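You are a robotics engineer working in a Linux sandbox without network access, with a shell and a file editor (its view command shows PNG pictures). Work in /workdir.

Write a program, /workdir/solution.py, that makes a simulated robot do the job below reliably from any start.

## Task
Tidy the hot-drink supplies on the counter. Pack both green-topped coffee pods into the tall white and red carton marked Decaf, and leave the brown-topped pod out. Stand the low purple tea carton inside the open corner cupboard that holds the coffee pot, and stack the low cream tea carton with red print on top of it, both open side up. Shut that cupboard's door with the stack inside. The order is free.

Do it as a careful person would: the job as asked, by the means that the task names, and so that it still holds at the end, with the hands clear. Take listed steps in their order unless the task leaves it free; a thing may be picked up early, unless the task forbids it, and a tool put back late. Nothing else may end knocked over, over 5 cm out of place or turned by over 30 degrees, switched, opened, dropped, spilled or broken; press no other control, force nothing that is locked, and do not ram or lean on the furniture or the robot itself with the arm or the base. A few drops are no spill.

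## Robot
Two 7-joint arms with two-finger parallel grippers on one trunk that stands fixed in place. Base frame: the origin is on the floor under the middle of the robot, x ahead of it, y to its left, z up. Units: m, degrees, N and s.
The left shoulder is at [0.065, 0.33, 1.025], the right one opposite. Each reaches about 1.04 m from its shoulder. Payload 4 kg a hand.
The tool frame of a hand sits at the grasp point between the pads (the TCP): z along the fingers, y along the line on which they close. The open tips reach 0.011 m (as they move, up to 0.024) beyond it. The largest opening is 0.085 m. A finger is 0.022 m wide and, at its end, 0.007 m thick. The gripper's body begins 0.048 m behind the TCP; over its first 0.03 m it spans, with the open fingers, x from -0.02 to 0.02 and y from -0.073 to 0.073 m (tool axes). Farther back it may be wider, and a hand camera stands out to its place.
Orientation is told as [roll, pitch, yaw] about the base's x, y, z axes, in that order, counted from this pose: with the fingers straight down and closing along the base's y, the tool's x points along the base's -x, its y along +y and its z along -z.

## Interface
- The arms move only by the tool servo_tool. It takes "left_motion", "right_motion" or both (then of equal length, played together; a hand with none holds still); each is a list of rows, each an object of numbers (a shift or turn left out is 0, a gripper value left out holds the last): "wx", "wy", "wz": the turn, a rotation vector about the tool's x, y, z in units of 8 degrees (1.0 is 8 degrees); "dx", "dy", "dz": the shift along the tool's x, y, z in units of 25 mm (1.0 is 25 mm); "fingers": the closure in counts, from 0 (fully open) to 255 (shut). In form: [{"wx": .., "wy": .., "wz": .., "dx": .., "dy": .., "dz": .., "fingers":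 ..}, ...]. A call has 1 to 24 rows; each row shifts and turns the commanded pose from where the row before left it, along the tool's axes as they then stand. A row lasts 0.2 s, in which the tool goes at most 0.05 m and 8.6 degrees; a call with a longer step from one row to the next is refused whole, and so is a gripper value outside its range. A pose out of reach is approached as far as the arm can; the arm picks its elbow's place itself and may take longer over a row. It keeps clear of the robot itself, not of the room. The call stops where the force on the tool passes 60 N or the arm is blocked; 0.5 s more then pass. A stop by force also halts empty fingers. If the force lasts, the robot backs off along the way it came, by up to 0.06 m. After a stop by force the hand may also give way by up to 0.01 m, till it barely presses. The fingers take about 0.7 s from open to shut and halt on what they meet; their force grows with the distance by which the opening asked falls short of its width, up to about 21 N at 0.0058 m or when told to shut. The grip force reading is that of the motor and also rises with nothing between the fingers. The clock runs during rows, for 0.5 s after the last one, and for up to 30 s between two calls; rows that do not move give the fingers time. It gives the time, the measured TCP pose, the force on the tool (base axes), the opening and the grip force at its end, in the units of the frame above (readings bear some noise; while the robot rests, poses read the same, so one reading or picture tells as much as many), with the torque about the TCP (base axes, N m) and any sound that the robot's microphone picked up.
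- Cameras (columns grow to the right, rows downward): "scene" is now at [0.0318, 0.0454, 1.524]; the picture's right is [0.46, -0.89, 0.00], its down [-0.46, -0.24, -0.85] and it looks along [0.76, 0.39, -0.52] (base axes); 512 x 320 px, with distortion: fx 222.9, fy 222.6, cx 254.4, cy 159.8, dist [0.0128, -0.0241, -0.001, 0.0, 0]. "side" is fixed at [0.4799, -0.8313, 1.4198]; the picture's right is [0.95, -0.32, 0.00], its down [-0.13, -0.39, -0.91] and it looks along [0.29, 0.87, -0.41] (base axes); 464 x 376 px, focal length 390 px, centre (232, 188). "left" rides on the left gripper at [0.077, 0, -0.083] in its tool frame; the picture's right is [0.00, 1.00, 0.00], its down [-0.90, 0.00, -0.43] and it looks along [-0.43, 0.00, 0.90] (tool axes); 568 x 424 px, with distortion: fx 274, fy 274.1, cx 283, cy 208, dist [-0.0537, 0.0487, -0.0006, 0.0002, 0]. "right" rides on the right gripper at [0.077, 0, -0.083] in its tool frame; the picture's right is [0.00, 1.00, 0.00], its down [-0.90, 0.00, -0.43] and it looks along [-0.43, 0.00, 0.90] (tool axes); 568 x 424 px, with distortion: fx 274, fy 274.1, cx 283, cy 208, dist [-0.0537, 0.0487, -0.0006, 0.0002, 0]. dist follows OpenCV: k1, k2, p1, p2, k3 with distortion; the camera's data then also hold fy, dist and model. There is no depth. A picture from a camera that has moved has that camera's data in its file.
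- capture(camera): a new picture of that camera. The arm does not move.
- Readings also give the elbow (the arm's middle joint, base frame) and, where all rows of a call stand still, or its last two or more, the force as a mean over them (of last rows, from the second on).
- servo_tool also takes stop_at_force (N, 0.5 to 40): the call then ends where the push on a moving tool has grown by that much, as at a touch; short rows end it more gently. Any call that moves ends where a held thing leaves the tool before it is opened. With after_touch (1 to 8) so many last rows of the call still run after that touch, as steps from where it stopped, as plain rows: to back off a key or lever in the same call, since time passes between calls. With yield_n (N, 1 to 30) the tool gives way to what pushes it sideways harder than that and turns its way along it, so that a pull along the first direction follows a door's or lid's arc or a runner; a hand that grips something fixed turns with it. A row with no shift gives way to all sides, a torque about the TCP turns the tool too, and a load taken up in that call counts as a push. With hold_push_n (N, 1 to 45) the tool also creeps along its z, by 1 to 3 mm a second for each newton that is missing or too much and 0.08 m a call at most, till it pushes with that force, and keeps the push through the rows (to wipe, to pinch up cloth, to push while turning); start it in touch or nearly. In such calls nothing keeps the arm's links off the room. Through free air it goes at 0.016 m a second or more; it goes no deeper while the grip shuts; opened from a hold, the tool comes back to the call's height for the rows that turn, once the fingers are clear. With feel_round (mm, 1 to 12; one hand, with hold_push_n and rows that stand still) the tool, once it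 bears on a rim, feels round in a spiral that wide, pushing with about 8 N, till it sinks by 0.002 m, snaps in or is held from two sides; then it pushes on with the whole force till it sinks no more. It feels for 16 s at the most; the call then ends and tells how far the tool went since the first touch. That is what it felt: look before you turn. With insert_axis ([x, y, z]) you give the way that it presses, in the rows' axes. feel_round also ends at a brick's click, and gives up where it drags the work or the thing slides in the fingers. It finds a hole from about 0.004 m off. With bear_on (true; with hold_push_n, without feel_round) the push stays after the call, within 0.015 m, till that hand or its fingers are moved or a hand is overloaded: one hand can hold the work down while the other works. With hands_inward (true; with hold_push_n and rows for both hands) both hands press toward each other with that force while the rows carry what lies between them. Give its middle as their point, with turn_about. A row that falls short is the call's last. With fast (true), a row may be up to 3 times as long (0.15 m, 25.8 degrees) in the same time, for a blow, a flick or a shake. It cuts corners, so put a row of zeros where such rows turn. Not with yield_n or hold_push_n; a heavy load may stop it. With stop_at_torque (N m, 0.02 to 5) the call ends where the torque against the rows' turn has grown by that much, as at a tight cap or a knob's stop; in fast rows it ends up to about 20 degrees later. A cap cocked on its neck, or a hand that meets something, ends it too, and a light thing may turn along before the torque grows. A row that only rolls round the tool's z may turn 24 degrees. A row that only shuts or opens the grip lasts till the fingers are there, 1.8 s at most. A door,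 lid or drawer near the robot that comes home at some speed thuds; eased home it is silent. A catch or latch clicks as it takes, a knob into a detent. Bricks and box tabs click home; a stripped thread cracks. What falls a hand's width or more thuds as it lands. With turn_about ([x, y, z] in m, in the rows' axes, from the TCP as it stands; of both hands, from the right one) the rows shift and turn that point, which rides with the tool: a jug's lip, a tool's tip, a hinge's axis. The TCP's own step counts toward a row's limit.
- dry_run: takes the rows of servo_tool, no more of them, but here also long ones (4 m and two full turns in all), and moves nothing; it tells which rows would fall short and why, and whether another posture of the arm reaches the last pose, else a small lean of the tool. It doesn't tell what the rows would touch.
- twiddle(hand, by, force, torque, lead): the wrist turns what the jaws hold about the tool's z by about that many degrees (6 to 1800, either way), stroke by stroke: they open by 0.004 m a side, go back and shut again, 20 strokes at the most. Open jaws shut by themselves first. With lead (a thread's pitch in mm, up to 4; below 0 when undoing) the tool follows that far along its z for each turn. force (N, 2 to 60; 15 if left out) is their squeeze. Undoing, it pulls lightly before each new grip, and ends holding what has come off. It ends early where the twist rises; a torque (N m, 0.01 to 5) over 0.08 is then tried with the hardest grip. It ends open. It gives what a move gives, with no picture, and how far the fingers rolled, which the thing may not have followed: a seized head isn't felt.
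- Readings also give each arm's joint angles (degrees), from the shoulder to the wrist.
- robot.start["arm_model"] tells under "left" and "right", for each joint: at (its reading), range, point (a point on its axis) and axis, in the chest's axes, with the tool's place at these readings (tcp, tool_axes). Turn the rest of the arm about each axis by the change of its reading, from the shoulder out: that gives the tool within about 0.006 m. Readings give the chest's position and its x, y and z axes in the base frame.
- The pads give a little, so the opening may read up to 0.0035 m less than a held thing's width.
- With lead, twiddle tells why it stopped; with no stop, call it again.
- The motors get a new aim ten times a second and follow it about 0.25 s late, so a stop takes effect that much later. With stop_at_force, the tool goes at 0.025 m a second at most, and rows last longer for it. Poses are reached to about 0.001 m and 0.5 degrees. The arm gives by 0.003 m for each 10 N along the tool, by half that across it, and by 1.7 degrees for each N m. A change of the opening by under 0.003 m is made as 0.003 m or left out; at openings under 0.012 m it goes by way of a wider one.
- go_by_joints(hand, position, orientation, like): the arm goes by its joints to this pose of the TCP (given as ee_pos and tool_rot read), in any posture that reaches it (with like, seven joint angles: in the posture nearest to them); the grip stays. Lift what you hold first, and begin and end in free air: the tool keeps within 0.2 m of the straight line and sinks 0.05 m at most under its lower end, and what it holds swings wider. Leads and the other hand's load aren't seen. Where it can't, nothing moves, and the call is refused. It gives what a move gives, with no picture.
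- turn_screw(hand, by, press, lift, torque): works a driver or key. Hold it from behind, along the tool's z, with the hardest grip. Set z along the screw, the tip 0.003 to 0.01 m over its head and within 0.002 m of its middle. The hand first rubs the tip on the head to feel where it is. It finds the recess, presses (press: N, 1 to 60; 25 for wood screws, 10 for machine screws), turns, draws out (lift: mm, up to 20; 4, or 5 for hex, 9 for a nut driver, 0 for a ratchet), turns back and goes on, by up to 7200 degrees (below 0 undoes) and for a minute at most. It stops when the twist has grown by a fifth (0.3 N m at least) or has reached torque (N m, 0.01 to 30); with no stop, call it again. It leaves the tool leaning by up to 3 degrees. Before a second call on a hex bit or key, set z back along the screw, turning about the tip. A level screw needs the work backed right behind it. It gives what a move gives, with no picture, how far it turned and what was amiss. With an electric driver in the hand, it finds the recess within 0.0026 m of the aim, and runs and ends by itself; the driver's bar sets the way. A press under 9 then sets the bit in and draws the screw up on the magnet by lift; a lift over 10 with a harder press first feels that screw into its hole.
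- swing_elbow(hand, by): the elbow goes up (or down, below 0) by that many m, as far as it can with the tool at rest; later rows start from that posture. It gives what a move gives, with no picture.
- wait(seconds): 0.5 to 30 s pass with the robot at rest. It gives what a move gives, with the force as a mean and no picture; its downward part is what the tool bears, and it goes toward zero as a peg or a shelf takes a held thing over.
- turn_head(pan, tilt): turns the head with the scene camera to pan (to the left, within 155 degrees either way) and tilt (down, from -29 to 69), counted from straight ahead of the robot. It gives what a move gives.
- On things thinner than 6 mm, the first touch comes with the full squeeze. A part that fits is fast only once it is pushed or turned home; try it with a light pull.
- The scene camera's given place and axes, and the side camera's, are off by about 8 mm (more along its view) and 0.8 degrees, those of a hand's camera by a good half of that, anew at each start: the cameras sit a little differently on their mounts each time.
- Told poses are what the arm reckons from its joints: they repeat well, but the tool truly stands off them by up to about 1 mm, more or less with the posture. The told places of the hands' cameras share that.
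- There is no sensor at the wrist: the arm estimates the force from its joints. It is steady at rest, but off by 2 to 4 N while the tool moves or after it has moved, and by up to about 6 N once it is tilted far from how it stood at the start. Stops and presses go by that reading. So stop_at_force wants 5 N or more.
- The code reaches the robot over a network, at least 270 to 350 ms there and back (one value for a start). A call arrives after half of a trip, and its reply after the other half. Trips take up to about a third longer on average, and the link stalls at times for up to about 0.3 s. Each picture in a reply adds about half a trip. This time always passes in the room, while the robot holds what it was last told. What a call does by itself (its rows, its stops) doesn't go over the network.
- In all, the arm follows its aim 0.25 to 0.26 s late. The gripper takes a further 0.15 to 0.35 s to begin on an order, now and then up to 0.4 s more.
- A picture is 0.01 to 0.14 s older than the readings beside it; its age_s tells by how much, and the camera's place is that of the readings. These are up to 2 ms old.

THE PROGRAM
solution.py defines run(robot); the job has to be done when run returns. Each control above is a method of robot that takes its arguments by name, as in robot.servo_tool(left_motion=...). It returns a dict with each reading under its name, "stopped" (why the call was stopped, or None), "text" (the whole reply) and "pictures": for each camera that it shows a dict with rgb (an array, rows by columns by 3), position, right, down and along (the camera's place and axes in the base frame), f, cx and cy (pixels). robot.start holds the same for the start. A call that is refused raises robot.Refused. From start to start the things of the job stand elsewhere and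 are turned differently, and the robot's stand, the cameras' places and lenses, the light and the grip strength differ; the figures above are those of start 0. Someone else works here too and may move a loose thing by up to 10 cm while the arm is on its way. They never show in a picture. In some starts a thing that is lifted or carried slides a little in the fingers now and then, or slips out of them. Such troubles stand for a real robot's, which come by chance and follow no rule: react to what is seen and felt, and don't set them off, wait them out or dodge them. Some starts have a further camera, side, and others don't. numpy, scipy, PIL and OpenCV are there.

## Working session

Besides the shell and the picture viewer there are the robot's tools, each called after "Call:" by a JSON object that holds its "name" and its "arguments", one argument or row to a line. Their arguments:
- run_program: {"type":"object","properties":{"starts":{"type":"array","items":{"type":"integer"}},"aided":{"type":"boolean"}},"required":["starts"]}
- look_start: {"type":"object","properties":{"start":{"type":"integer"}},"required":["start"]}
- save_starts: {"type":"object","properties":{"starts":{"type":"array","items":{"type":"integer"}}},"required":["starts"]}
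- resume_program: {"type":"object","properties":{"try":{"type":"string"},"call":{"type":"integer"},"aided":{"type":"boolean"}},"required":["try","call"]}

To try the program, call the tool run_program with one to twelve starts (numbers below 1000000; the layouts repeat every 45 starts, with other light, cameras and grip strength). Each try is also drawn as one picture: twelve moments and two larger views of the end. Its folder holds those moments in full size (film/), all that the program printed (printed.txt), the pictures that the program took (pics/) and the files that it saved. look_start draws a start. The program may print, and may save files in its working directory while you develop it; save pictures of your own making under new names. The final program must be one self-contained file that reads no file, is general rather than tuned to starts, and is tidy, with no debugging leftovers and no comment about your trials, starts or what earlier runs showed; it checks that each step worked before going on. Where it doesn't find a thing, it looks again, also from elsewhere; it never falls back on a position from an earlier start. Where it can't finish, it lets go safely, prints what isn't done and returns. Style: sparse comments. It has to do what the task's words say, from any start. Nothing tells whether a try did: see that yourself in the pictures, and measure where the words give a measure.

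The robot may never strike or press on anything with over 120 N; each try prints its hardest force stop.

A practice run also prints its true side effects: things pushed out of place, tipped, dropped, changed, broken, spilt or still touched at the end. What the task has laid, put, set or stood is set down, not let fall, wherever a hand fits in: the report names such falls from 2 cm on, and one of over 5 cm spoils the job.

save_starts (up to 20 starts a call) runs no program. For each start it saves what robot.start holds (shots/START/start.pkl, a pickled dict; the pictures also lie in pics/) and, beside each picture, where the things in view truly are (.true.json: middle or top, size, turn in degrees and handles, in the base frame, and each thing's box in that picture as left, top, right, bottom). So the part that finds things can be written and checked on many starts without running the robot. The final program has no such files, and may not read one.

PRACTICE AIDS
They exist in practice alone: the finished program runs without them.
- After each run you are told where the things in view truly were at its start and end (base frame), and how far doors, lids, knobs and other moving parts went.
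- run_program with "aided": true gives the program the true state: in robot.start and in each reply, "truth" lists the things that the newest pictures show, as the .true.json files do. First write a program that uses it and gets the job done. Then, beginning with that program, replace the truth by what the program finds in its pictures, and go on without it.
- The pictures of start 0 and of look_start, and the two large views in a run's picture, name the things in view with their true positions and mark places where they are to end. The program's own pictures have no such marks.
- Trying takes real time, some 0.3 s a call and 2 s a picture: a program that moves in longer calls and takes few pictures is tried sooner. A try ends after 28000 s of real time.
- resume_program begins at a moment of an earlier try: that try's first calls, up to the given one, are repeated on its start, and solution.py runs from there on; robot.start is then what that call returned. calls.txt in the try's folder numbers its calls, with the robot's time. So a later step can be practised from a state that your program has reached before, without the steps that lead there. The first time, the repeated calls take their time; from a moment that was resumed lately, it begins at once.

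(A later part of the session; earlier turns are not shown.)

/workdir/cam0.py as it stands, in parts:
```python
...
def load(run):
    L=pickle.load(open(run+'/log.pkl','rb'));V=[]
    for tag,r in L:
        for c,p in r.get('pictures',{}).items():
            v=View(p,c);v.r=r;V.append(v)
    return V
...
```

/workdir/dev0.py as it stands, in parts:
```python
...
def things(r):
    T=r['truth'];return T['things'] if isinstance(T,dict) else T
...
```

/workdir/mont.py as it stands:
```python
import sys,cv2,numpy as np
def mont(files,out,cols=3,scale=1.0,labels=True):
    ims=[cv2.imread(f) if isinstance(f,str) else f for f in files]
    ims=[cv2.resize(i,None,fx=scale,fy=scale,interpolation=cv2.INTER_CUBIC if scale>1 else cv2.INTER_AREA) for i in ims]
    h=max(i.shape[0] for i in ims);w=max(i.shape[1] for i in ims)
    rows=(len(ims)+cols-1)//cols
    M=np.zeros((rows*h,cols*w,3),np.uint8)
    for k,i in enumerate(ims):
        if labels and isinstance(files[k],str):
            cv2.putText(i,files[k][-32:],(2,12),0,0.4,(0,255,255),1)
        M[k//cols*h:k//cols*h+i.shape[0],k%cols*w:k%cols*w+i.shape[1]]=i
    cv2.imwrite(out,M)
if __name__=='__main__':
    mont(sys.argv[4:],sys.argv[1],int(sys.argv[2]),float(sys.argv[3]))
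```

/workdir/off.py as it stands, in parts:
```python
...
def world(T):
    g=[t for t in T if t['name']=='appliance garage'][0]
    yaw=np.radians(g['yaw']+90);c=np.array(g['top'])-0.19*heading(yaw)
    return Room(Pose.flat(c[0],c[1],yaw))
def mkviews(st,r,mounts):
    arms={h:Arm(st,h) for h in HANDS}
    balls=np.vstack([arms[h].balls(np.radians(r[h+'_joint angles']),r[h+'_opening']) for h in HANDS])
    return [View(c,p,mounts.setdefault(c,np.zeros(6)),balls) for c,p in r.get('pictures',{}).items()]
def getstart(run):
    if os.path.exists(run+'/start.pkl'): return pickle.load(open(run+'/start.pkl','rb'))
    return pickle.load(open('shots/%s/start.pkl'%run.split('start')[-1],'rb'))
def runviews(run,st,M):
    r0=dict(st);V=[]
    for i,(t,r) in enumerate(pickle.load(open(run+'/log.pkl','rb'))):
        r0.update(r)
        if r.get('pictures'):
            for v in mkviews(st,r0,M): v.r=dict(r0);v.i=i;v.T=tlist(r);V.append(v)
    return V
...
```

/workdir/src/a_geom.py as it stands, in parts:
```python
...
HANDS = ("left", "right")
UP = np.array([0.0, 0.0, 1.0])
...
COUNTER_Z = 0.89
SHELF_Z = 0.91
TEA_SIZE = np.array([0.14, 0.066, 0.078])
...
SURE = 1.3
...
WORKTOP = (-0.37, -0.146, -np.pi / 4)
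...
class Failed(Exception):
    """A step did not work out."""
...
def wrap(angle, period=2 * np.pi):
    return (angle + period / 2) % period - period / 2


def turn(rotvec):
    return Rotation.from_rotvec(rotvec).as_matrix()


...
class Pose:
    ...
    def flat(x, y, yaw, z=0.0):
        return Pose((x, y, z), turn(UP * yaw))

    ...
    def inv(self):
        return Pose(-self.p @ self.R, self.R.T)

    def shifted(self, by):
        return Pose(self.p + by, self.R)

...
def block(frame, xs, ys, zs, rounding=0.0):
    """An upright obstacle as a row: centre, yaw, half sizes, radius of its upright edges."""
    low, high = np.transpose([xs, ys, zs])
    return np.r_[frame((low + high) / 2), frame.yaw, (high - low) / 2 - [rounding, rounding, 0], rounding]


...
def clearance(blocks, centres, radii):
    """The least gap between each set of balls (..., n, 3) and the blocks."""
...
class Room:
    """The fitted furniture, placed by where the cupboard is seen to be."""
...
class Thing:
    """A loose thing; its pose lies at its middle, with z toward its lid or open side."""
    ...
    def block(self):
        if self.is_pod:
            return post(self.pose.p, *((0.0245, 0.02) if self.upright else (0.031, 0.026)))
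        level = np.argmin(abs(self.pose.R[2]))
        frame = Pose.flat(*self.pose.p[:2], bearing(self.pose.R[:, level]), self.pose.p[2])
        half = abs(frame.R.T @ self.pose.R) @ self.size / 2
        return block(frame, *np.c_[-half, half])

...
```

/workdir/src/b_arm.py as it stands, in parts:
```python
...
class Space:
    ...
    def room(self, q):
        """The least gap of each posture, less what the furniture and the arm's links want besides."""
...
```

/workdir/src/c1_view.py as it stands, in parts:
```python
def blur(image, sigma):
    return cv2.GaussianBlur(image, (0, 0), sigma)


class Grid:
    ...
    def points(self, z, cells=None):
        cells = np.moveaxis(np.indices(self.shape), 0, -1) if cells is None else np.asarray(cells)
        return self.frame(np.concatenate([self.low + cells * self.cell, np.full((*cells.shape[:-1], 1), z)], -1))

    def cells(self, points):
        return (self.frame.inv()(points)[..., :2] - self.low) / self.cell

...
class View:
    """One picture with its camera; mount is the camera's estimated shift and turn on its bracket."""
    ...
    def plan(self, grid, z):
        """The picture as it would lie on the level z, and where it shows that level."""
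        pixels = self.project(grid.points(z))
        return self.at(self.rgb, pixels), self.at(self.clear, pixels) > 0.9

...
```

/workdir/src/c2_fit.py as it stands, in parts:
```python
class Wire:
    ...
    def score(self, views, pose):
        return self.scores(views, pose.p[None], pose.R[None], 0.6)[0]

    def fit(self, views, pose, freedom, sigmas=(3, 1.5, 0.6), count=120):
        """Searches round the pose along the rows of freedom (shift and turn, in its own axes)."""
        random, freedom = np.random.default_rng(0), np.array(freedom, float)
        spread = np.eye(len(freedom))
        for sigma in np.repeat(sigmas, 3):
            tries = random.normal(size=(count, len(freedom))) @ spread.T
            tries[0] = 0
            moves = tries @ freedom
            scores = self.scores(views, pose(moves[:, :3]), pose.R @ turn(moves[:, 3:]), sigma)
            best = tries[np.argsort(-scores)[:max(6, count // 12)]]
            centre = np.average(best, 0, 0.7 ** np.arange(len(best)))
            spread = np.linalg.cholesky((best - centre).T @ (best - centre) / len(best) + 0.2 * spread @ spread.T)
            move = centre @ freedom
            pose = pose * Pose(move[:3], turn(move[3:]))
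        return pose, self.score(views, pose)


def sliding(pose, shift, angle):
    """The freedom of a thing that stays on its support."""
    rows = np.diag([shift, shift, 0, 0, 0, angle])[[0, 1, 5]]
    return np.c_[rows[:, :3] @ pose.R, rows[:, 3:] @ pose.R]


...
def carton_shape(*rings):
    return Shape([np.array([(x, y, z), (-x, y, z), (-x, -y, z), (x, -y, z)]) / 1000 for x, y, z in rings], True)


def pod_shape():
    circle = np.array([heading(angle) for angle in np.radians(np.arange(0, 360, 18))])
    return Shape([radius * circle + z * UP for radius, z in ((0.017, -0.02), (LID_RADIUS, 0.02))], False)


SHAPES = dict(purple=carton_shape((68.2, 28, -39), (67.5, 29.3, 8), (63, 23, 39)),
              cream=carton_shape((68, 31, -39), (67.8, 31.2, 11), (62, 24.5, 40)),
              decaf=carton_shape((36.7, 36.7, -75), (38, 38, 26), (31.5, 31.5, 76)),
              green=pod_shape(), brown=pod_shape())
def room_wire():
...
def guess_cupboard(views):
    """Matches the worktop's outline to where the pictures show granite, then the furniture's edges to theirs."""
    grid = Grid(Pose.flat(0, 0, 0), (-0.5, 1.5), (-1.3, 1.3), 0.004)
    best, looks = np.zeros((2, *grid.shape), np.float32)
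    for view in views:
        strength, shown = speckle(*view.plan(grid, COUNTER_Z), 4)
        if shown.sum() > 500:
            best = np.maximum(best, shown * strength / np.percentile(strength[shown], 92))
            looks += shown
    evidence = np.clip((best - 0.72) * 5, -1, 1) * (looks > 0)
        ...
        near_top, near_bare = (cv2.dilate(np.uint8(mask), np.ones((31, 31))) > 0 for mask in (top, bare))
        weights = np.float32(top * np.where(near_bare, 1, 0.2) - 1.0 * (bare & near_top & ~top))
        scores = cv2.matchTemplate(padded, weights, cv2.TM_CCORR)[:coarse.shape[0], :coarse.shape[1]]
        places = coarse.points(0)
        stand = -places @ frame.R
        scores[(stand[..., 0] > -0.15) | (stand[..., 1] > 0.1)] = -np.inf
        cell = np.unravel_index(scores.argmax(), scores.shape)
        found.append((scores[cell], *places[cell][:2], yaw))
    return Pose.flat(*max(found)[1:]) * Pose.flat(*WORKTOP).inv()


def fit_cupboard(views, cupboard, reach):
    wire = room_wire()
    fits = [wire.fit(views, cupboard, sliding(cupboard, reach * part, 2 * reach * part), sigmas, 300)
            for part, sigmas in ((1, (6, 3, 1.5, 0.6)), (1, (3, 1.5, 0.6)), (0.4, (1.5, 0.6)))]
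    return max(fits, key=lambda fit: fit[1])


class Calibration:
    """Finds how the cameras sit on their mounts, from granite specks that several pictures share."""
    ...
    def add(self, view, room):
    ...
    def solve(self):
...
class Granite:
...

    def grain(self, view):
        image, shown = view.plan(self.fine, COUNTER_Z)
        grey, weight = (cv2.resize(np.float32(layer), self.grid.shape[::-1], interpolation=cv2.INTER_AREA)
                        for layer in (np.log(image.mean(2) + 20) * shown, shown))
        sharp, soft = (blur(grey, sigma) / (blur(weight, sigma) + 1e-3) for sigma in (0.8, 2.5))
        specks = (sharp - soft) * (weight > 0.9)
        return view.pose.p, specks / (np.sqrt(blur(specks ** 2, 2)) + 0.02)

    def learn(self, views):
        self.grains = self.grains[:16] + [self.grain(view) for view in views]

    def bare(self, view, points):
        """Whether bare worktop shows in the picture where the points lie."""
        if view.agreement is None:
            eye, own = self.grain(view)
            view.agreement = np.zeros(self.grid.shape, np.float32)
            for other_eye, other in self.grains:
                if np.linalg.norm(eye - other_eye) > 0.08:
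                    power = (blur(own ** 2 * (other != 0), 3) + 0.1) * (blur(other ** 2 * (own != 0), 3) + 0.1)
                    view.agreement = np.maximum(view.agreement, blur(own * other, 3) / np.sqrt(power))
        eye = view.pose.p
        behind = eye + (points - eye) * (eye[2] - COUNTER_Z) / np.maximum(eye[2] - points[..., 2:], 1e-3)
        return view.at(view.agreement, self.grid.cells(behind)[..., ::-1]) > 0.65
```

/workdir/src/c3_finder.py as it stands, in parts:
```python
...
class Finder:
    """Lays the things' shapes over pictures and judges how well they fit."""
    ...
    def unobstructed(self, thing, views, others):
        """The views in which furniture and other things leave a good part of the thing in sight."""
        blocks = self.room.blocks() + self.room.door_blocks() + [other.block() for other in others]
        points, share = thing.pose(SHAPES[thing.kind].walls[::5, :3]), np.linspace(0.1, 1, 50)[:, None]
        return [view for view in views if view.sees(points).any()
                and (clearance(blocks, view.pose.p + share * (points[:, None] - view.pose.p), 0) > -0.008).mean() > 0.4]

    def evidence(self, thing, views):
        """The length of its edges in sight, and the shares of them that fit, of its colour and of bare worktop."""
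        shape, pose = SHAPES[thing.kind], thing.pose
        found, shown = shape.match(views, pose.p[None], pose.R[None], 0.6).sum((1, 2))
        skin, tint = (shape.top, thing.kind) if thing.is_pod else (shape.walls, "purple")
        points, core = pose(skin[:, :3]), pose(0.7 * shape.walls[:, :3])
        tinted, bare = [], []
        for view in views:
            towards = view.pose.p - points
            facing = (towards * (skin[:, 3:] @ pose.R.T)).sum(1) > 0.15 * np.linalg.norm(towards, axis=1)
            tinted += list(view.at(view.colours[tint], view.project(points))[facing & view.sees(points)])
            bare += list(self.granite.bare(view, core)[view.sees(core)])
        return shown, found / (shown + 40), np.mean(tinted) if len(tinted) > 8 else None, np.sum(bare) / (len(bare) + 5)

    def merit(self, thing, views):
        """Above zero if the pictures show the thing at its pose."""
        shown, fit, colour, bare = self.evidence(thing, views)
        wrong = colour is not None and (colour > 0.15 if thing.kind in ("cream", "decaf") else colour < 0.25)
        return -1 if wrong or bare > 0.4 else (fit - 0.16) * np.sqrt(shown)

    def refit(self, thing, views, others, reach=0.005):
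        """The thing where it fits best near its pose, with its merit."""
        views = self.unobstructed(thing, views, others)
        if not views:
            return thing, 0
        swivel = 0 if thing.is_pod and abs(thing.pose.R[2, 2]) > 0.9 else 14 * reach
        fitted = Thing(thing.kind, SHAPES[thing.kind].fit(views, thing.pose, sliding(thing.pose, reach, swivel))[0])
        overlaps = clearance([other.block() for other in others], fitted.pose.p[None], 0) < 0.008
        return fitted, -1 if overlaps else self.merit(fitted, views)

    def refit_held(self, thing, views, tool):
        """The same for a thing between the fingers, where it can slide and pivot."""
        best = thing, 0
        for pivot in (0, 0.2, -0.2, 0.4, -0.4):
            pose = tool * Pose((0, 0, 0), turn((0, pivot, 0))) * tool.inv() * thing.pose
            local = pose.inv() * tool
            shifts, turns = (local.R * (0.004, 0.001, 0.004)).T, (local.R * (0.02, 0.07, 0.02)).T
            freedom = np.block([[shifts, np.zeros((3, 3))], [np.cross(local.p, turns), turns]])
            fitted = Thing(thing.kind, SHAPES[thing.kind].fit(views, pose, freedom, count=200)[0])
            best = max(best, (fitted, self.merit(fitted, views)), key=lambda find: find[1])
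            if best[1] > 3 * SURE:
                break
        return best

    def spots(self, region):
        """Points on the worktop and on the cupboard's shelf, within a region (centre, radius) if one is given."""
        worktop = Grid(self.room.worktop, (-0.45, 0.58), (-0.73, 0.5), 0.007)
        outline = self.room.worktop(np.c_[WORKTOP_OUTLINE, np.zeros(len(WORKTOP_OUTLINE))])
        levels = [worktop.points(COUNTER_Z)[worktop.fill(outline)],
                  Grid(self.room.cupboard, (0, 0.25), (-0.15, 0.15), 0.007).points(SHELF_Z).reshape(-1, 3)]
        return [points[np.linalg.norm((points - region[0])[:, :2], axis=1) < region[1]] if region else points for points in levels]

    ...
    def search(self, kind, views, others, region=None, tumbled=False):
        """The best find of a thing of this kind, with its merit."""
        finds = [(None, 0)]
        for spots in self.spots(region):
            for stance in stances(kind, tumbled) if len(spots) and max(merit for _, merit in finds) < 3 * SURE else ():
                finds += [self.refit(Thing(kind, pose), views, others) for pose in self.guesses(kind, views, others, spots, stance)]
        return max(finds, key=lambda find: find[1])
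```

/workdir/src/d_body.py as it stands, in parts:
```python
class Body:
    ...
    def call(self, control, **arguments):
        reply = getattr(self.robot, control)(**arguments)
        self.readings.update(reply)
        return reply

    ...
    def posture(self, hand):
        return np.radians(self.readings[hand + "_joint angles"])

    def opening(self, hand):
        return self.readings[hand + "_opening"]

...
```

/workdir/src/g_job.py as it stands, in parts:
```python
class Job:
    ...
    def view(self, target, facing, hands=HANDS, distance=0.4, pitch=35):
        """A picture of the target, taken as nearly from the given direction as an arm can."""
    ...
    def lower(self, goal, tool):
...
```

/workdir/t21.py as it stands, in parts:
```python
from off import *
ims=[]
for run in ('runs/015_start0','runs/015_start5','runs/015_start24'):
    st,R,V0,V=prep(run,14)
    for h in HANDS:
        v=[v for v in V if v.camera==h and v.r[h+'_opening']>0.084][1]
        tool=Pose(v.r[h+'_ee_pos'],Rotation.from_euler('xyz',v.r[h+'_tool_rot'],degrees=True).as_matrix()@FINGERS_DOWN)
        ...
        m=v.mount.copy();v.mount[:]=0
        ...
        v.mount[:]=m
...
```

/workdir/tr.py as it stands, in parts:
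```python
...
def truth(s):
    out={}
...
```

```bash
cd /workdir; sed -i 's/>0.084\]\[1\]/>0.084][0]/; s/\[v for v in V if v.camera==h/[v for v in V+V0 if v.camera==h/' t21.py; timeout 550 python3 t21.py | tail -1; python3 - <<'E'
import pickle
print({(round(p['f']),round(p['cx']),round(p['cy']),p['rgb'].shape,c) for s in range(50) for c,p in pickle.load(open(f'/workdir/shots/{s}/start.pkl','rb'))['pictures'].items()})
E
```

```text
{(291, 254, 160, (320, 512, 3), 'scene'), (419, 232, 188, (376, 464, 3), 'side'), (390, 232, 188, (376, 464, 3), 'side'), (444, 232, 188, (376, 464, 3), 'side'), (385, 232, 188, (376, 464, 3), 'side'), (262, 254, 160, (320, 512, 3), 'scene'), (408, 254, 160, (320, 512, 3), 'scene'), (358, 254, 160, (320, 512, 3), 'scene'), (365, 254, 160, (320, 512, 3), 'scene'), (222, 254, 160, (320, 512, 3), 'scene'), (278, 254, 160, (320, 512, 3), 'scene'), (274, 283, 208, (424, 568, 3), 'left'), (419, 254, 160, (320, 512, 3), 'scene'), (438, 232, 188, (376, 464, 3), 'side'), (236, 254, 160, (320, 512, 3), 'scene'), (318, 232, 188, (376, 464, 3), 'side'), (224, 254, 160, (320, 512, 3), 'scene'), (356, 232, 188, (376, 464, 3), 'side'), (402, 254, 160, (320, 512, 3), 'scene'), (256, 254, 160, (320, 512, 3), 'scene'), (448, 232, 188, (376, 464, 3), 'side'), (277, 254, 160, (320, 512, 3), 'scene'), (327, 254, 160, (320, 512, 3), 'scene'), (384, 254, 160, (320, 512, 3), 'scene'), (467, 232, 188, (376, 464, 3), 'side'), (367, 254, 160, (320, 512, 3), 'scene'), (324, 254, 160, (320, 512, 3), 'scene'), (413, 232, 188, (376, 464, 3), 'side'), (370, 232, 188, (376, 464, 3), 'side'), (383, 232, 188, (376, 464, 3), 'side'), (421, 254, 160, (320, 512, 3), 'scene'), (516, 232, 188, (376, 464, 3), 'side'), (410, 254, 160, (320, 512, 3), 'scene'), (360, 232, 188, (376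, 464, 3), 'side'), (418, 254, 160, (320, 512, 3), 'scene'), (391, 232, 188, (376, 464, 3), 'side'), (253, 254, 160, (320, 512, 3), 'scene'), (368, 232, 188, (376, 464, 3), 'side'), (412, 232, 188, (376, 464, 3), 'side'), (274, 283, 208, (424, 568, 3), 'right'), (402, 232, 188, (376, 464, 3), 'side'), (294, 254, 160, (320, 512, 3), 'scene'), (252, 254, 160, (320, 512, 3), 'scene'), (449, 232, 188, (376, 464, 3), 'side'), (432, 232, 188, (376, 464, 3), 'side'), (426, 232, 188, (376, 464, 3), 'side'), (261, 254, 160, (320, 512, 3), 'scene'), (347, 254, 160, (320, 512, 3), 'scene'), (357, 232, 188, (376, 464, 3), 'side'), (400, 232, 188, (376, 464, 3), 'side'), (394, 232, 188, (376, 464, 3), 'side'), (498, 232, 188, (376, 464, 3), 'side'), (453, 232, 188, (376, 464, 3), 'side'), (428, 254, 160, (320, 512, 3), 'scene'), (427, 232, 188, (376, 464, 3), 'side'), (404, 232, 188, (376, 464, 3), 'side'), (415, 232, 188, (376, 464, 3), 'side'), (441, 232, 188, (376, 464, 3), 'side'), (245, 254, 160, (320, 512, 3), 'scene'), (500, 232, 188, (376, 464, 3), 'side'), (387, 232, 188, (376, 464, 3), 'side'), (411, 254, 160, (320, 512, 3), 'scene'), (418, 232, 188, (376, 464, 3), 'side'), (307, 254, 160, (320, 512, 3), 'scene'), (230, 254, 160, (320, 512, 3), 'scene'), (223, 254, 160, (320, 512, 3), 'scene'), (237, 254, 160, (320, 512, 3), 'scene'), (509, 232, 188, (376, 464, 3), 'side'), (383, 254, 160, (320, 512, 3), 'scene'), (420, 254, 160, (320, 512, 3), 'scene')}Traceback (most recent call last):
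  File "/workdir/t21.py", line 6, in <module>
    v=[v for v in V+V0 if v.camera==h and v.r[h+'_opening']>0.084][0]
                                          ^^^
AttributeError: 'View' object has no attribute 'r'
```

```bash
cd /workdir; sed -i 's/^    for h in HANDS:/    for v in V0: v.r=st\n    for h in HANDS:/' t21.py; timeout 550 python3 t21.py | tail -1
```

```text
runs/015_start24 right [274.  274.1] [283. 208.] [-0.054  0.049 -0.001  0.     0.   ] [(62, 'right'), (83, 'right'), (103, 'right')]
```

View /workdir/v/m.png

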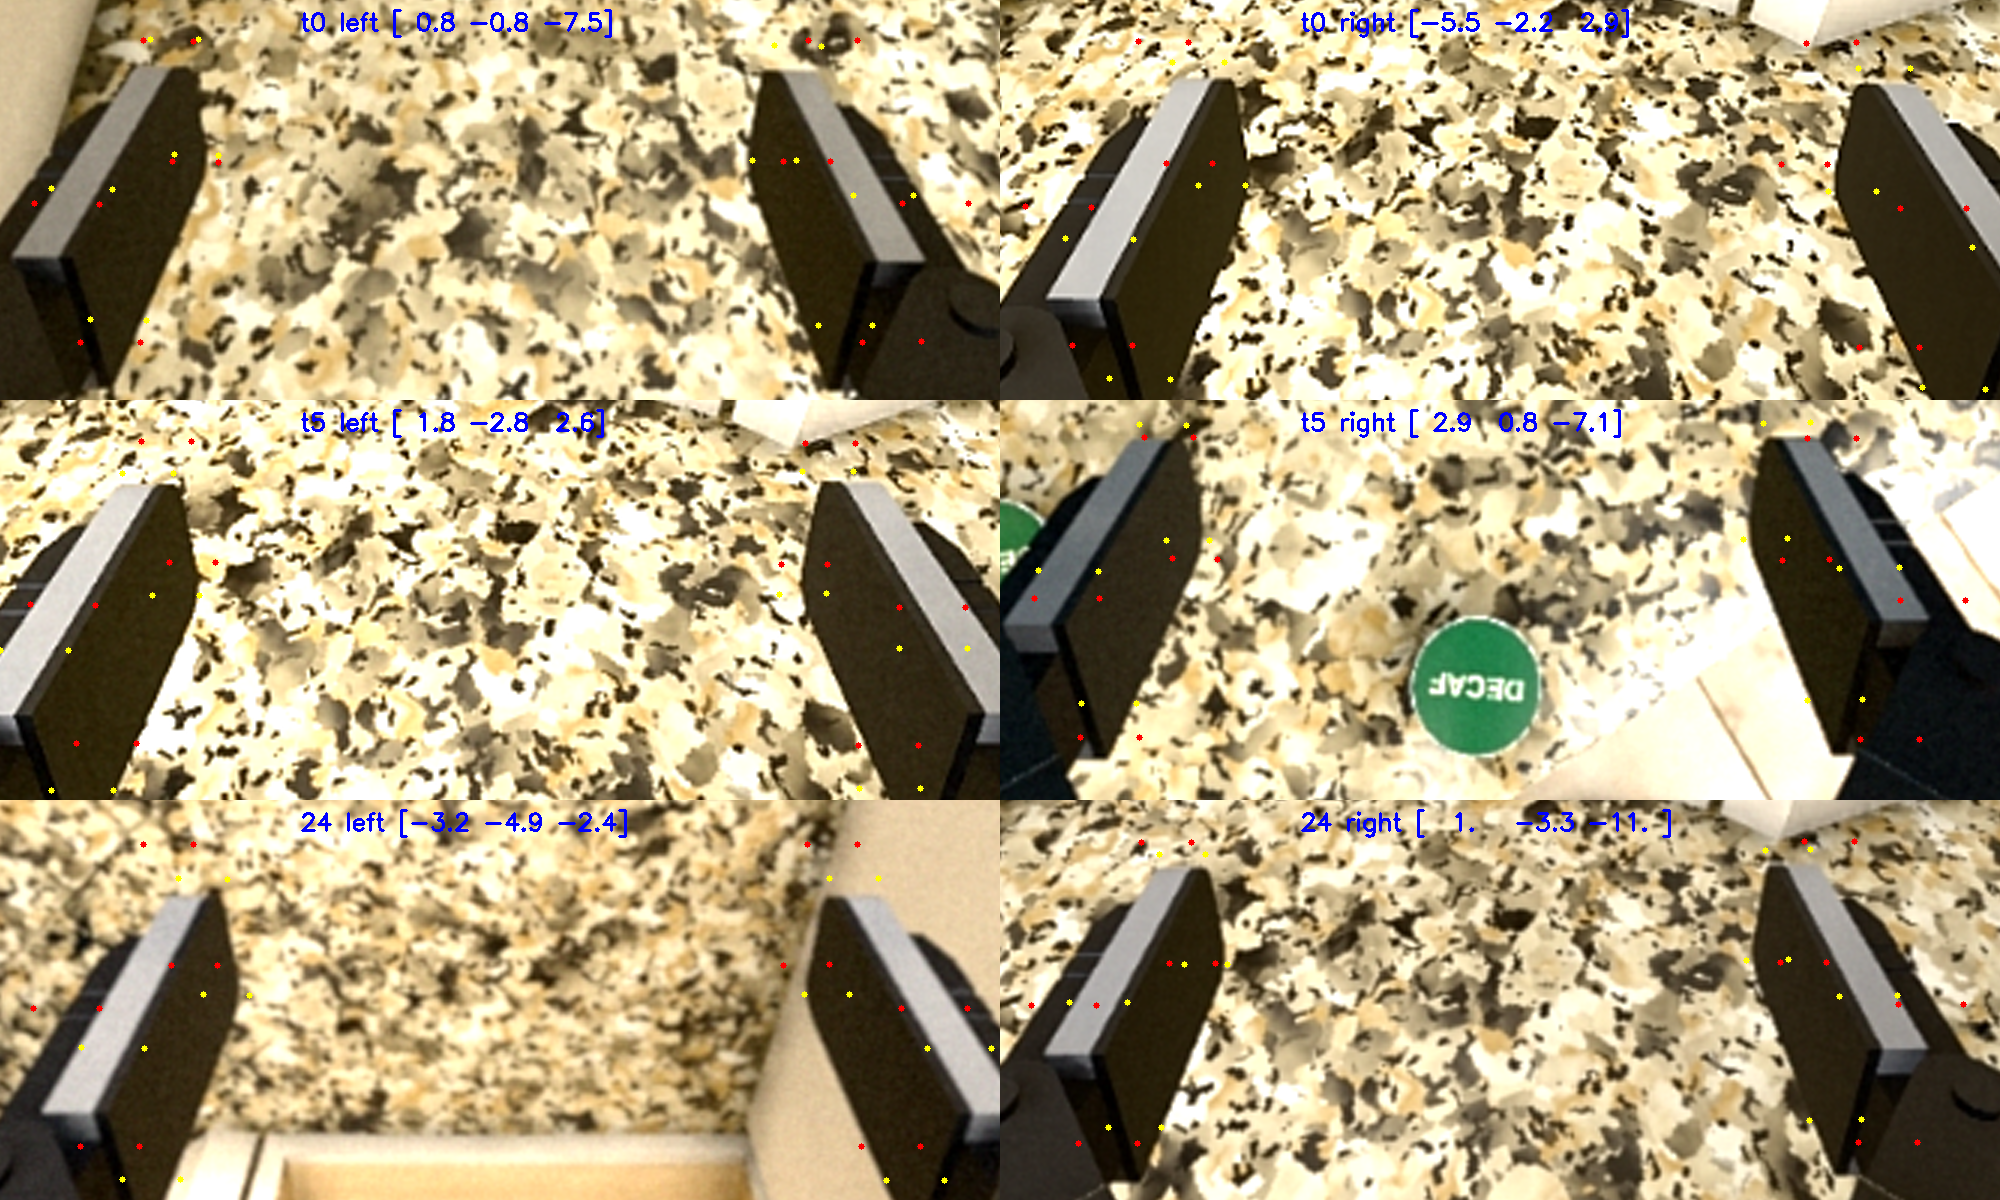

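```bash
cd /workdir; cat > t22.py <<'E'
from off import *
for run in sys.argv[1:]:
    st=getstart(run);C=Calibration()
    V0=mkviews(st,st,C.mounts);V=runviews(run,st,C.mounts)
    R=world(truth(int(run.split('start')[-1])))
    for v in [v for v in V0 if v.camera in HANDS]+V[:8]+V[8::2][:10]: C.add(v,R)
    for k in list(C.mounts):
        if k not in HANDS: del C.mounts[k]
    def misses(x,free):
        values=x[:12];z=COUNTER_Z+x[12]*free[0]
        for mount, part in zip(C.mounts.values(), values.reshape(-1, 6)): mount[:] = part
        poses = {view: view.pose for view, *_ in C.seen}
        out = [values / np.tile(np.repeat([0.006, 0.012], 3), 2),x[12:]]
        for pair in C.pairs:
            rays = [(poses[view].p, (sights*[1+x[13]*free[1],1+x[13]*free[1],1]) @ poses[view].R.T) for view, sights in pair]
            first, second = (eye + ray * (z - eye[2]) / ray[:, 2:] for eye, ray in rays)
            out.append((first - second)[:, :2].ravel() / 0.0012)
        return np.concatenate(out)
    for free in((0,0),(1,0),(0,1),(1,1)):
        r=least_squares(misses,np.zeros(14),loss='soft_l1',x_scale=0.01,max_nfev=25,args=(free,));misses(r.x,free)
        print(run[-7:],free,'%.0f'%r.cost,len(r.fun),(r.x[12:]*1000).round(1),{k:np.r_[m[:3]*1000,np.degrees(m[3:])].round(1) for k,m in C.mounts.items()})
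E
timeout 550 python3 t22.py runs/015_start0 runs/015_start5 runs/015_start24
```

```text
_start0 (0, 0) 4143 14032 [0. 0.] {'right': array([-5.6, -2.2,  3. ,  0.2, -0.3, -0.4]), 'left': array([ 0.3, -1.6, -7.5,  0.3,  0.5, -0.7])}
_start0 (1, 0) 4143 14032 [-0.  0.] {'right': array([-5.6, -2.2,  3. ,  0.2, -0.3, -0.4]), 'left': array([ 0.3, -1.6, -7.5,  0.3,  0.5, -0.7])}
_start0 (0, 1) 4130 14032 [ 0. -1.] {'right': array([-5.6, -2.2,  2.6,  0.2, -0.3, -0.4]), 'left': array([ 0.3, -1.6, -8. ,  0.3,  0.5, -0.7])}
_start0 (1, 1) 4128 14032 [-0.1 -1.1] {'right': array([-5.6, -2.1,  2.6,  0.2, -0.3, -0.4]), 'left': array([ 0.3, -1.6, -8. ,  0.3,  0.5, -0.7])}
_start5 (0, 0) 3855 13834 [0. 0.] {'right': array([ 2.4,  0.2, -7.6, -0.1,  0.4,  0.2]), 'left': array([ 1.5, -1.6,  4. ,  0.5, -0. ,  0.3])}
_start5 (1, 0) 3694 13834 [-1.2  0. ] {'right': array([ 2.6,  0.6, -6.4, -0.1,  0.4,  0.1]), 'left': array([ 1.3, -1.1,  5.2,  0.5, -0. ,  0.3])}
_start5 (0, 1) 3522 13834 [0.  4.8] {'right': array([ 2.7, -0.2, -5.9, -0.2,  0.4,  0.1]), 'left': array([ 1.2, -1.5,  5.9,  0.5, -0. ,  0.3])}
_start5 (1, 1) 3477 13834 [-0.7  4.1] {'right': array([ 2.8,  0. , -5.4, -0.1,  0.4,  0.1]), 'left': array([ 1.2, -1.2,  6.3,  0.5, -0. ,  0.3])}
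start24 (0, 0) 2341 12686 [0. 0.] {'right': array([  1.1,  -3.4, -10.8,   0. ,   0.4,   0.3]), 'left': array([-3.2, -4.7, -2.8,  0.2, -0.3,  0.1])}
start24 (1, 0) 2337 12686 [-0.1  0. ] {'right': array([  1.1,  -3.4, -10.7,   0. ,   0.4,   0.3]), 'left': array([-3.1, -4.6, -2.7,  0.2, -0.3,  0.1])}
start24 (0, 1) 2335 12686 [ 0.  -0.6] {'right': array([  1.1,  -3.4, -11.1,   0. ,   0.4,   0.3]), 'left': array([-3.2, -4.8, -3. ,  0.2, -0.3,  0.1])}
start24 (1, 1) 2327 12686 [-0.2 -0.9] {'right': array([  1.1,  -3.3, -11. ,   0. ,   0.4,   0.3]), 'left': array([-3.1, -4.8, -3. ,  0.2, -0.3,  0.1])}
```

```bash
cd /workdir; python3 - <<'E'
s=open('src/c2_fit.py').read()
old=s[s.index("    def fit(self"):s.index("def sliding")]
new='''    def fit(self, views, pose, freedom, sigmas=(3, 1.5, 0.6), count=120, trust=0.0):
        """Searches round the pose along the rows of freedom (shift and turn, in its own axes); trust favours staying."""
        random, freedom = np.random.default_rng(0), np.array(freedom, float)
        spread, gone = np.eye(len(freedom)), 0
        for sigma in np.repeat(sigmas, 3):
            tries = random.normal(size=(count, len(freedom))) @ spread.T
            tries[0] = 0
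            moves = tries @ freedom
            scores = self.scores(views, pose(moves[:, :3]), pose.R @ turn(moves[:, 3:]), sigma)
            scores *= 1 - trust + trust / (1 + 2 * ((gone + tries) ** 2).sum(1))
            best = tries[np.argsort(-scores)[:max(6, count // 12)]]
            centre = np.average(best, 0, 0.7 ** np.arange(len(best)))
            spread = np.linalg.cholesky((best - centre).T @ (best - centre) / len(best) + 0.2 * spread @ spread.T)
            move, gone = centre @ freedom, gone + centre
            pose = pose * Pose(move[:3], turn(move[3:]))
        return pose, self.score(views, pose)


'''
s=s.replace(old,new)
s=s.replace("np.radians(np.arange(0, 360, 18))","np.radians(np.arange(0, 360, 12))")
s=s.replace("purple=carton_shape((68.2, 28, -39), (67.5, 29.3, 8), (63, 23, 39))","purple=carton_shape((68, 28, -39), (67.5, 30, 7), (63.5, 23.2, 40))")
s=s.replace("cream=carton_shape((68, 31, -39), (67.8, 31.2, 11), (62, 24.5, 40))","cream=carton_shape((68.5, 30, -39), (67.5, 31.5, 8), (62.7, 25, 41))")
old=s[s.index("    def grain(self"):]
new='''    def grain(self, view):
        """The picture's specks on the worktop, and the slant under which it sees them."""
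        image, shown = view.plan(self.fine, COUNTER_Z)
        grey, weight = (cv2.resize(np.float32(layer), self.grid.shape[::-1], interpolation=cv2.INTER_AREA)
                        for layer in (np.log(image.mean(2) + 20) * shown, shown))
        sharp, soft = (blur(grey, sigma) / (blur(weight, sigma) + 1e-3) for sigma in (0.8, 2.5))
        specks, sights = (sharp - soft) * (weight > 0.9), view.pose.p - self.grid.points(COUNTER_Z)
        return specks / (np.sqrt(blur(specks ** 2, 2)) + 0.02), np.complex64(sights[..., :2] @ (1, 1j) / sights[..., 2])

    def learn(self, views):
        self.grains = self.grains[:16] + [self.grain(view) for view in views]

    def bare(self, view, points):
        """Whether bare worktop shows in the picture where the points lie."""
        if view.agreement is None:
            own, slant = self.grain(view)
            view.agreement = np.zeros(self.grid.shape, np.float32)
            for other, other_slant in self.grains:
                power = (blur(own ** 2 * (other != 0), 3) + 0.1) * (blur(other ** 2 * (own != 0), 3) + 0.1)
                alike = blur(own * other, 3) / np.sqrt(power) * (abs(slant - other_slant) > 0.3)
                view.agreement = np.maximum(view.agreement, alike)
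        eye = view.pose.p
        behind = eye + (points - eye) * (eye[2] - COUNTER_Z) / np.maximum(eye[2] - points[..., 2:], 1e-3)
        return view.at(view.agreement, self.grid.cells(behind)[..., ::-1]) > 0.65
'''
s=s.replace(old,new)
open('src/c2_fit.py','w').write(s)

s=open('src/c3_finder.py').read()
old=s[s.index("    def merit"):s.index("    def spots")]
new='''    def merit(self, thing, views):
        """Above zero if the pictures show the thing at its pose, below if they show that it is not there."""
        shown, fit, colour, bare = self.evidence(thing, views)
        merit = (fit * (shown + 40) - 0.16 * shown) / np.sqrt(shown + 150) - 8 * max(0, bare - 0.25)
        if colour is None:
            return merit
        return merit - 20 * max(0, colour - 0.1) if thing.kind in ("cream", "decaf") else merit + min(2.5, 12 * (colour - 0.3))

    def refit(self, thing, views, others, trust=0.0):
        """The thing where it fits best near its pose, with its merit."""
        views = self.unobstructed(thing, views, others)
        if not views:
            return thing, 0
        freedom = sliding(thing.pose, 0.005, 0 if thing.is_pod and abs(thing.pose.R[2, 2]) > 0.9 else 0.07)
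        fitted = Thing(thing.kind, SHAPES[thing.kind].fit(views, thing.pose, freedom, trust=trust)[0])
        overlaps = clearance([other.block() for other in others], fitted.pose.p[None], 0) < 0.008
        return fitted, -9 if overlaps else self.merit(fitted, views)

    def refit_held(self, thing, views, tool, pivots=(0,)):
        """The same for a thing between the fingers, where it can slide and pivot."""
        fits = []
        for pivot in pivots:
            pose = tool * Pose((0, 0, 0), turn((0, pivot, 0))) * tool.inv() * thing.pose
            local = pose.inv() * tool
            shifts, turns = (local.R * (0.004, 0.002, 0.004)).T, (local.R * (0.02, 0.06, 0.02)).T
            freedom = np.block([[shifts, np.zeros((3, 3))], [np.cross(local.p, turns), turns]])
            fitted = Thing(thing.kind, SHAPES[thing.kind].fit(views, pose, freedom, count=200, trust=0.2)[0])
            fits.append((fitted, self.merit(fitted, views) - (SURE if pivot else 0)))
        return max(fits, key=lambda fit: fit[1])

'''
s=s.replace(old,new)
s=s.replace("return shown, found / (shown + 40), np.mean","return shown, found / (shown + 40), np.mean")
open('src/c3_finder.py','w').write(s)
E
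cat > t23.py <<'E'
from off import *
out=[]
for s in range(int(sys.argv[1]),int(sys.argv[2])):
    st=getstart('x_start%d'%s);R=world(truth(s));t0=time.time()
    V1=[v for v in mkviews(st,st,{}) if v.camera!='side']
    c=guess_cupboard(V1);e=lambda c:(np.r_[(R.cupboard.inv()*c).p[:2]*1000,np.degrees((R.cupboard.inv()*c).yaw)]).round(1)
    c2,sc=fit_cupboard(V1,c,0.03);print(s,e(c),e(c2),'%.2f %.1fs'%(sc,time.time()-t0),st.get('head pan, tilt'),flush=True)
E
(timeout 550 python3 t23.py 0 25 > v/a.txt &  timeout 550 python3 t23.py 25 50 > v/b.txt; wait); cat v/a.txt v/b.txt
```

```text
0 [-27.2 118.8   7.5] [-10.8 -13.9  -0.6] 0.25 2.1s [27.3, 31.3]
1 [  6.4 -25.6  -3. ] [-6.9 -2.2 -0.3] 0.21 2.1s None
2 [  5.1 -22.1  -1.5] [ 7.9 -6.5 -1.4] 0.20 2.0s None
3 [-10.3   9.3   1.5] [-7.2 15.1  0.3] 0.25 2.0s None
4 [-18.4 -16.4  -3. ] [-36.   12.8  -1. ] 0.25 2.1s [30.9, 39.0]
5 [-15.6  -6.7  -0. ] [-12.5  -4.4   0.1] 0.25 1.9s [26.9, 40.2]
6 [  5.8 -12.9  -1.5] [-4.3 -4.1 -0.9] 0.21 2.1s None
7 [  6.4 -25.6  -3. ] [ 4.8 13.3 -0.1] 0.22 2.1s None
8 [12.1 -8.6 -3. ] [13.9 17.6 -0. ] 0.20 2.0s None
9 [-11.8  19.2   1.5] [-4.4 11.7 -0.1] 0.20 1.9s None
10 [ -2.8 -23.5  -3. ] [-6. -2. -1.] 0.22 2.0s None
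11 [ -7. -39.  -3.] [-7.9  0.   0.3] 0.21 2.1s None
12 [  7.2 -22.8  -1.5] [ 0.7  9.3 -0.1] 0.28 2.1s None
13 [-4.1 -0.2 -1.5] [-7.9  9.3 -1.5] 0.22 1.9s None
14 [  9.9 -10.7  -3. ] [-1.7 11.5  0.1] 0.29 2.0s None
15 [ -4.1 -22.8  -1.5] [ 0.5  2.7 -0.3] 0.22 2.2s None
16 [ -7.8 -13.1  -0. ] [-8.3 -6.5 -0.5] 0.20 2.1s None
17 [ -8.5 -29.1  -3. ] [ 8.9 11.2 -0.6] 0.28 2.0s [33.8, 43.4]
18 [  5. -27.  -3.] [  0.7 -16.7  -0.7] 0.21 2.1s [26.6, 31.8]
19 [-1.3 -5.9 -1.5] [2.  5.1 0.1] 0.22 2.1s None
20 [-1.9 31.9  1.5] [ 4.7 26.   0.2] 0.20 2.1s None
21 [-3.3 19.2  1.5] [ 4.  12.6 -0.1] 0.27 2.0s None
22 [ -2.1 -22.8  -3. ] [-6.3  3.4 -0.4] 0.27 2.1s [34.7, 38.3]
23 [  5.  -15.7  -3. ] [ 1.1  4.6 -0.6] 0.20 2.3s None
24 [-12.3  97.9   6. ] [ 2.2  4.2 -0.7] 0.29 2.1s [-11.1, 36.6]
25 [ -6.9 -22.8  -1.5] [-15.8  -1.    0.1] 0.19 2.0s None
26 [ 6.6 26.2  1.5] [19.9 22.7 -0.1] 0.20 1.8s None
27 [-27.8 149.   10.5] [ 0.5  2.  -0.8] 0.28 2.1s [-12.0, 40.1]
28 [-23.8  18.5   1.5] [-15.1   2.7   0.5] 0.26 2.1s [30.6, 34.6]
29 [ 18.5 -11.5  -1.5] [ 8.6  4.1 -0.1] 0.25 2.1s None
30 [-23.1   7.9   1.5] [-12.8   1.2   0.6] 0.24 2.0s [33.9, 38.2]
31 [-9.2 -0.4 -0. ] [ 6.4  1.1 -0.1] 0.28 2.1s [35.4, 32.3]
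32 [-13.5  -7.4  -0. ] [-8.8  2.8 -0.2] 0.18 2.2s [26.1, 34.7]
33 [-13.5   3.9  -0. ] [-11.7   0.8   0.1] 0.23 2.1s [30.0, 42.1]
34 [-8.2 22.7  1.5] [-8.1  5.1  0.3] 0.20 2.1s None
35 [  3.  -15.8  -1.5] [-8.2  6.2  0.1] 0.21 2.2s None
36 [-8.2 25.5  1.5] [ 2.2  6.  -0.3] 0.21 2.2s None
37 [ 1.5 -3.  -1.5] [14.3  2.6 -1.8] 0.20 2.1s None
38 [-17.7  10.9  -0. ] [-2.9 -3.8 -0.5] 0.17 2.1s [27.1, 41.5]
39 [-5.5  9.7 -1.5] [-5.5  7.1 -0.5] 0.19 2.2s None
40 [-27.6  15.2  -0. ] [-23.6   6.8   0.1] 0.24 2.0s [30.6, 40.3]
41 [-8.9 13.5  1.5] [ 9.8 19.9 -0.3] 0.22 2.1s None
42 [-0.4  7.9  1.5] [ 3.  23.2  0.4] 0.21 2.1s None
43 [  1.5 -17.2  -1.5] [-2.7 -2.  -0.8] 0.23 2.3s None
44 [-11.8  19.2   1.5] [-10.1 -11.   -0.6] 0.22 2.3s None
45 [-18.3 -11.5  -1.5] [-23.9  -0.7  -0.5] 0.21 1.9s None
46 [-1.4 -6.7 -0. ] [ 0.8  2.1 -0.4] 0.23 2.0s None
47 [  3.6 -25.6  -3. ] [ 3.8  1.3 -0.8] 0.24 2.2s None
48 [ -4.9 -48.2  -3. ] [-17.7 -14.1  -0.2] 0.19 2.2s None
49 [-11.8  19.2   1.5] [-10.7  13.4   0.8] 0.20 2.1s None
```

```bash
cd /workdir; python3 - <<'E'
s=open('src/c2_fit.py').read()
s=s.replace('''    """Matches the worktop's outline to where the pictures show granite, then the furniture's edges to theirs."""''','''    """Likely poses of the cupboard, from matching the worktop's outline to where the pictures show granite."""''')
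s=s.replace('''    return Pose.flat(*max(found)[1:]) * Pose.flat(*WORKTOP).inv()
''','''    best = found.index(max(found))
    return [Pose.flat(*found[k][1:]) * Pose.flat(*WORKTOP).inv() for k in range(best - 6, best + 7, 3) if 0 <= k < len(found)]
''')
s=s.replace('''def fit_cupboard(views, cupboard, reach):
    wire = room_wire()
    fits = [wire.fit(views, cupboard, sliding(cupboard, reach * part, 2 * reach * part), sigmas, 300)
            for part, sigmas in''','''def fit_cupboard(views, guesses, reach):
    wire = room_wire()
    fits = [wire.fit(views, guess, sliding(guess, reach * part, 2 * reach * part), sigmas, 300) for guess in guesses
            for part, sigmas in''')
open('src/c2_fit.py','w').write(s)
E
cat > src/d2_scene.py <<'E'


class Scene:
    """What the cameras have shown of the room and of the loose things in it."""

    def __init__(self, body):
        self.body, self.calibration = body, Calibration()
        self.room = self.finder = None
        self.things, self.stocked = [], False

    def views(self, pictures):
        body = self.body
        balls = np.vstack([body.arms[hand].balls(body.posture(hand), body.opening(hand)) for hand in HANDS])
        return [View(camera, picture, self.calibration.mount(camera), balls) for camera, picture in pictures.items()]

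    def look(self, camera):
        return self.views({camera: self.body.call("capture", camera=camera)["pictures"][camera]})[0]

    def locate_room(self, views):
        cupboard, score = fit_cupboard(views, guess_cupboard(views), 0.03)
        self.room = Room(cupboard)
        return score > 0.13

    def settle_room(self, views):
        """Calibrates the cameras on these views and fits the furniture anew."""
        for view in views:
            self.calibration.add(view, self.room)
        self.calibration.solve()
        by_hand = [view for view, *_ in self.calibration.seen if view.camera in HANDS]
        self.room = Room(fit_cupboard(by_hand, [self.room.cupboard], 0.025)[0])
        self.finder = Finder(self.room)

    def unseen(self):
        return [] if self.stocked else [block(self.room.worktop, (0, 0.6), (-0.73, 0.1), (0.8, 1.05))]

    def all(self, kind):
        return [thing for thing in self.things if thing.kind == kind]

    def find(self, kind):
        return next(iter(self.all(kind)), None)

    def besides(self, thing):
        return [other for other in self.things if other is not thing]

    def on_shelf(self, carton):
        corners = self.room.cupboard.inv()(carton.pose(SHAPES[carton.kind].points))
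        return corners[:, 0].min() > 0.008 and corners[:, 2].min() > SHELF_Z - 0.01

    @staticmethod
    def stacked(upper, lower):
        offset = lower.pose.inv() * upper.pose
        return (abs(offset.p - TEA_SIZE[2] * UP) < (0.02, 0.011, 0.01)).all() and abs(wrap(offset.yaw, np.pi)) < 0.15

    def seek(self, kind, views, others, region=None, tumbled=False):
        finds = [self.finder.search(kind, views, others, region, tumbled)]
        if kind == "cream" and self.find("purple"):
            finds.append(self.finder.refit(Thing(kind, self.find("purple").pose.shifted(TEA_SIZE[2] * UP)), views, others))
        found, merit = max(finds, key=lambda find: find[1])
        return found if merit > SURE else None

    def take_stock(self, views, pods_out):
        """Finds every thing afresh; pods_out is the number of green pods that should be lying about."""
        self.finder.granite.learn(views)
        fits = [self.finder.refit(thing, views, self.besides(thing)) for thing in self.things]
        self.things = [thing for thing, merit in fits if merit > SURE]
        for kind, wanted in (("purple", 1), ("decaf", 1), ("cream", 1), ("brown", 1), ("green", 2)):
            for _ in range(wanted - len(self.all(kind))):
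                found = self.seek(kind, views, self.things)
                if not found and kind == "green" and len(self.all(kind)) < pods_out and self.find("brown"):
                    found = self.seek(kind, views, self.things, tumbled=True)
                if not found:
                    break
                self.things.append(found)
        self.stocked = True

    def follow_up(self, views, thing, strict=True):
        """Updates the thing's pose, also if it has been moved nearby; tells whether the views show it."""
        others = self.besides(thing)
        found, merit = self.finder.refit(thing, views, others, 0.35)
        if merit < (0.6 * SURE if strict else -0.6 * SURE):
            found = self.seek(thing.kind, views, others, (thing.pose.p, 0.14), not thing.upright)
            if not found and merit < -0.3 * SURE:
                raise Failed(f"the {thing.name} is no longer where it was")
            if not found:
                return False
        elif not strict:
            return True
        thing.pose = found.pose
        return True
E
mv src/d_body.py src/d1_body.py
sed -i 's/c=guess_cupboard(V1);/cs=guess_cupboard(V1);c=cs[len(cs)\/\/2];/; s/fit_cupboard(V1,c,0.03)/fit_cupboard(V1,cs,0.03)/' t23.py
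(timeout 550 python3 t23.py 0 25 > v/a.txt &  timeout 550 python3 t23.py 25 50 > v/b.txt; wait); cat v/a.txt v/b.txt | sed 's/^\([0-9]*\) \[[^]]*\]/\1/; s/None//' | paste - - - | cut -c1-200
```

```text
0 [-10.8 -13.9  -0.6] 0.25 4.7s [27.3, 31.3]	1 [-7.1 -2.2 -0.3] 0.21 5.1s 	2 [ 7.7 -6.4 -1.4] 0.20 5.2s 
3 [-7.2 15.1  0.3] 0.25 5.0s 	4 [-36.   12.8  -1. ] 0.25 4.8s [30.9, 39.0]	5 [-12.5  -4.3   0.1] 0.25 4.6s [26.9, 40.2]
6 [-4.3 -4.1 -0.9] 0.21 5.0s 	7 [ 4.7 13.2 -0. ] 0.22 4.9s 	8 [-3.  20.1  0.9] 0.20 5.2s 
9 [-4.4 11.7 -0.1] 0.20 4.6s 	10 [-6.1 -1.8 -1. ] 0.22 4.7s 	11 [-7.8 -0.1  0.3] 0.21 4.8s 
12 [ 0.7  9.3 -0.1] 0.28 4.7s 	13 [-7.9  9.3 -1.5] 0.22 4.7s 	14 [-1.7 11.5  0.1] 0.29 4.8s 
15 [ 0.5  2.7 -0.3] 0.22 5.3s 	16 [-8.3 -6.5 -0.5] 0.20 5.2s 	17 [ 8.9 11.2 -0.6] 0.28 5.0s [33.8, 43.4]
18 [ 6.   6.2 -0.2] 0.22 5.1s [26.6, 31.8]	19 [2.4 5.1 0.1] 0.22 5.3s 	20 [ 4.7 26.   0.2] 0.20 5.3s 
21 [ 4.  12.5 -0.1] 0.27 5.0s 	22 [-6.1  3.2 -0.4] 0.27 4.7s [34.7, 38.3]	23 [ 1.1  4.6 -0.6] 0.20 5.1s 
24 [ 2.1  4.3 -0.7] 0.29 4.6s [-11.1, 36.6]	25 [-15.8  -1.    0.1] 0.19 5.0s 	26 [19.9 22.7 -0.1] 0.20 5.1s 
27 [ 0.7  1.9 -0.8] 0.28 4.8s [-12.0, 40.1]	28 [-15.1   2.7   0.5] 0.26 4.7s [30.6, 34.6]	29 [ 8.6  4.1 -0.1] 0.25 4.7s 
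30 [-12.8   1.2   0.6] 0.24 4.6s [33.9, 38.2]	31 [ 6.4  1.1 -0.1] 0.28 4.8s [35.4, 32.3]	32 [-8.8  2.8 -0.2] 0.18 4.6s [26.1, 34.7]
33 [-11.4   0.6   0.1] 0.23 5.1s [30.0, 42.1]	34 [-8.1  5.1  0.3] 0.20 4.8s 	35 [-8.4  6.3  0.1] 0.21 4.9s 
36 [ 2.2  6.  -0.3] 0.21 4.7s 	37 [14.3  2.6 -1.8] 0.20 4.9s 	38 [-2.9 -3.8 -0.5] 0.17 4.4s [27.1, 41.5]
39 [-5.5  7.1 -0.5] 0.19 5.0s 	40 [-23.6   6.8   0.1] 0.24 5.0s [30.6, 40.3]	41 [ 9.9 19.4 -0.3] 0.22 5.4s 
42 [ 2.9 23.3  0.4] 0.21 5.4s 	43 [-2.7 -2.  -0.8] 0.23 5.3s 	44 [-10.1 -11.   -0.6] 0.22 5.3s 
45 [-23.9  -0.8  -0.5] 0.21 5.2s 	46 [ 0.9  2.1 -0.4] 0.23 5.0s 	47 [ 3.7  1.3 -0.8] 0.24 5.1s 
48 [-17.8 -14.3  -0.2] 0.19 5.1s 	49 [-10.7  13.4   0.8] 0.20 5.1s 	
```

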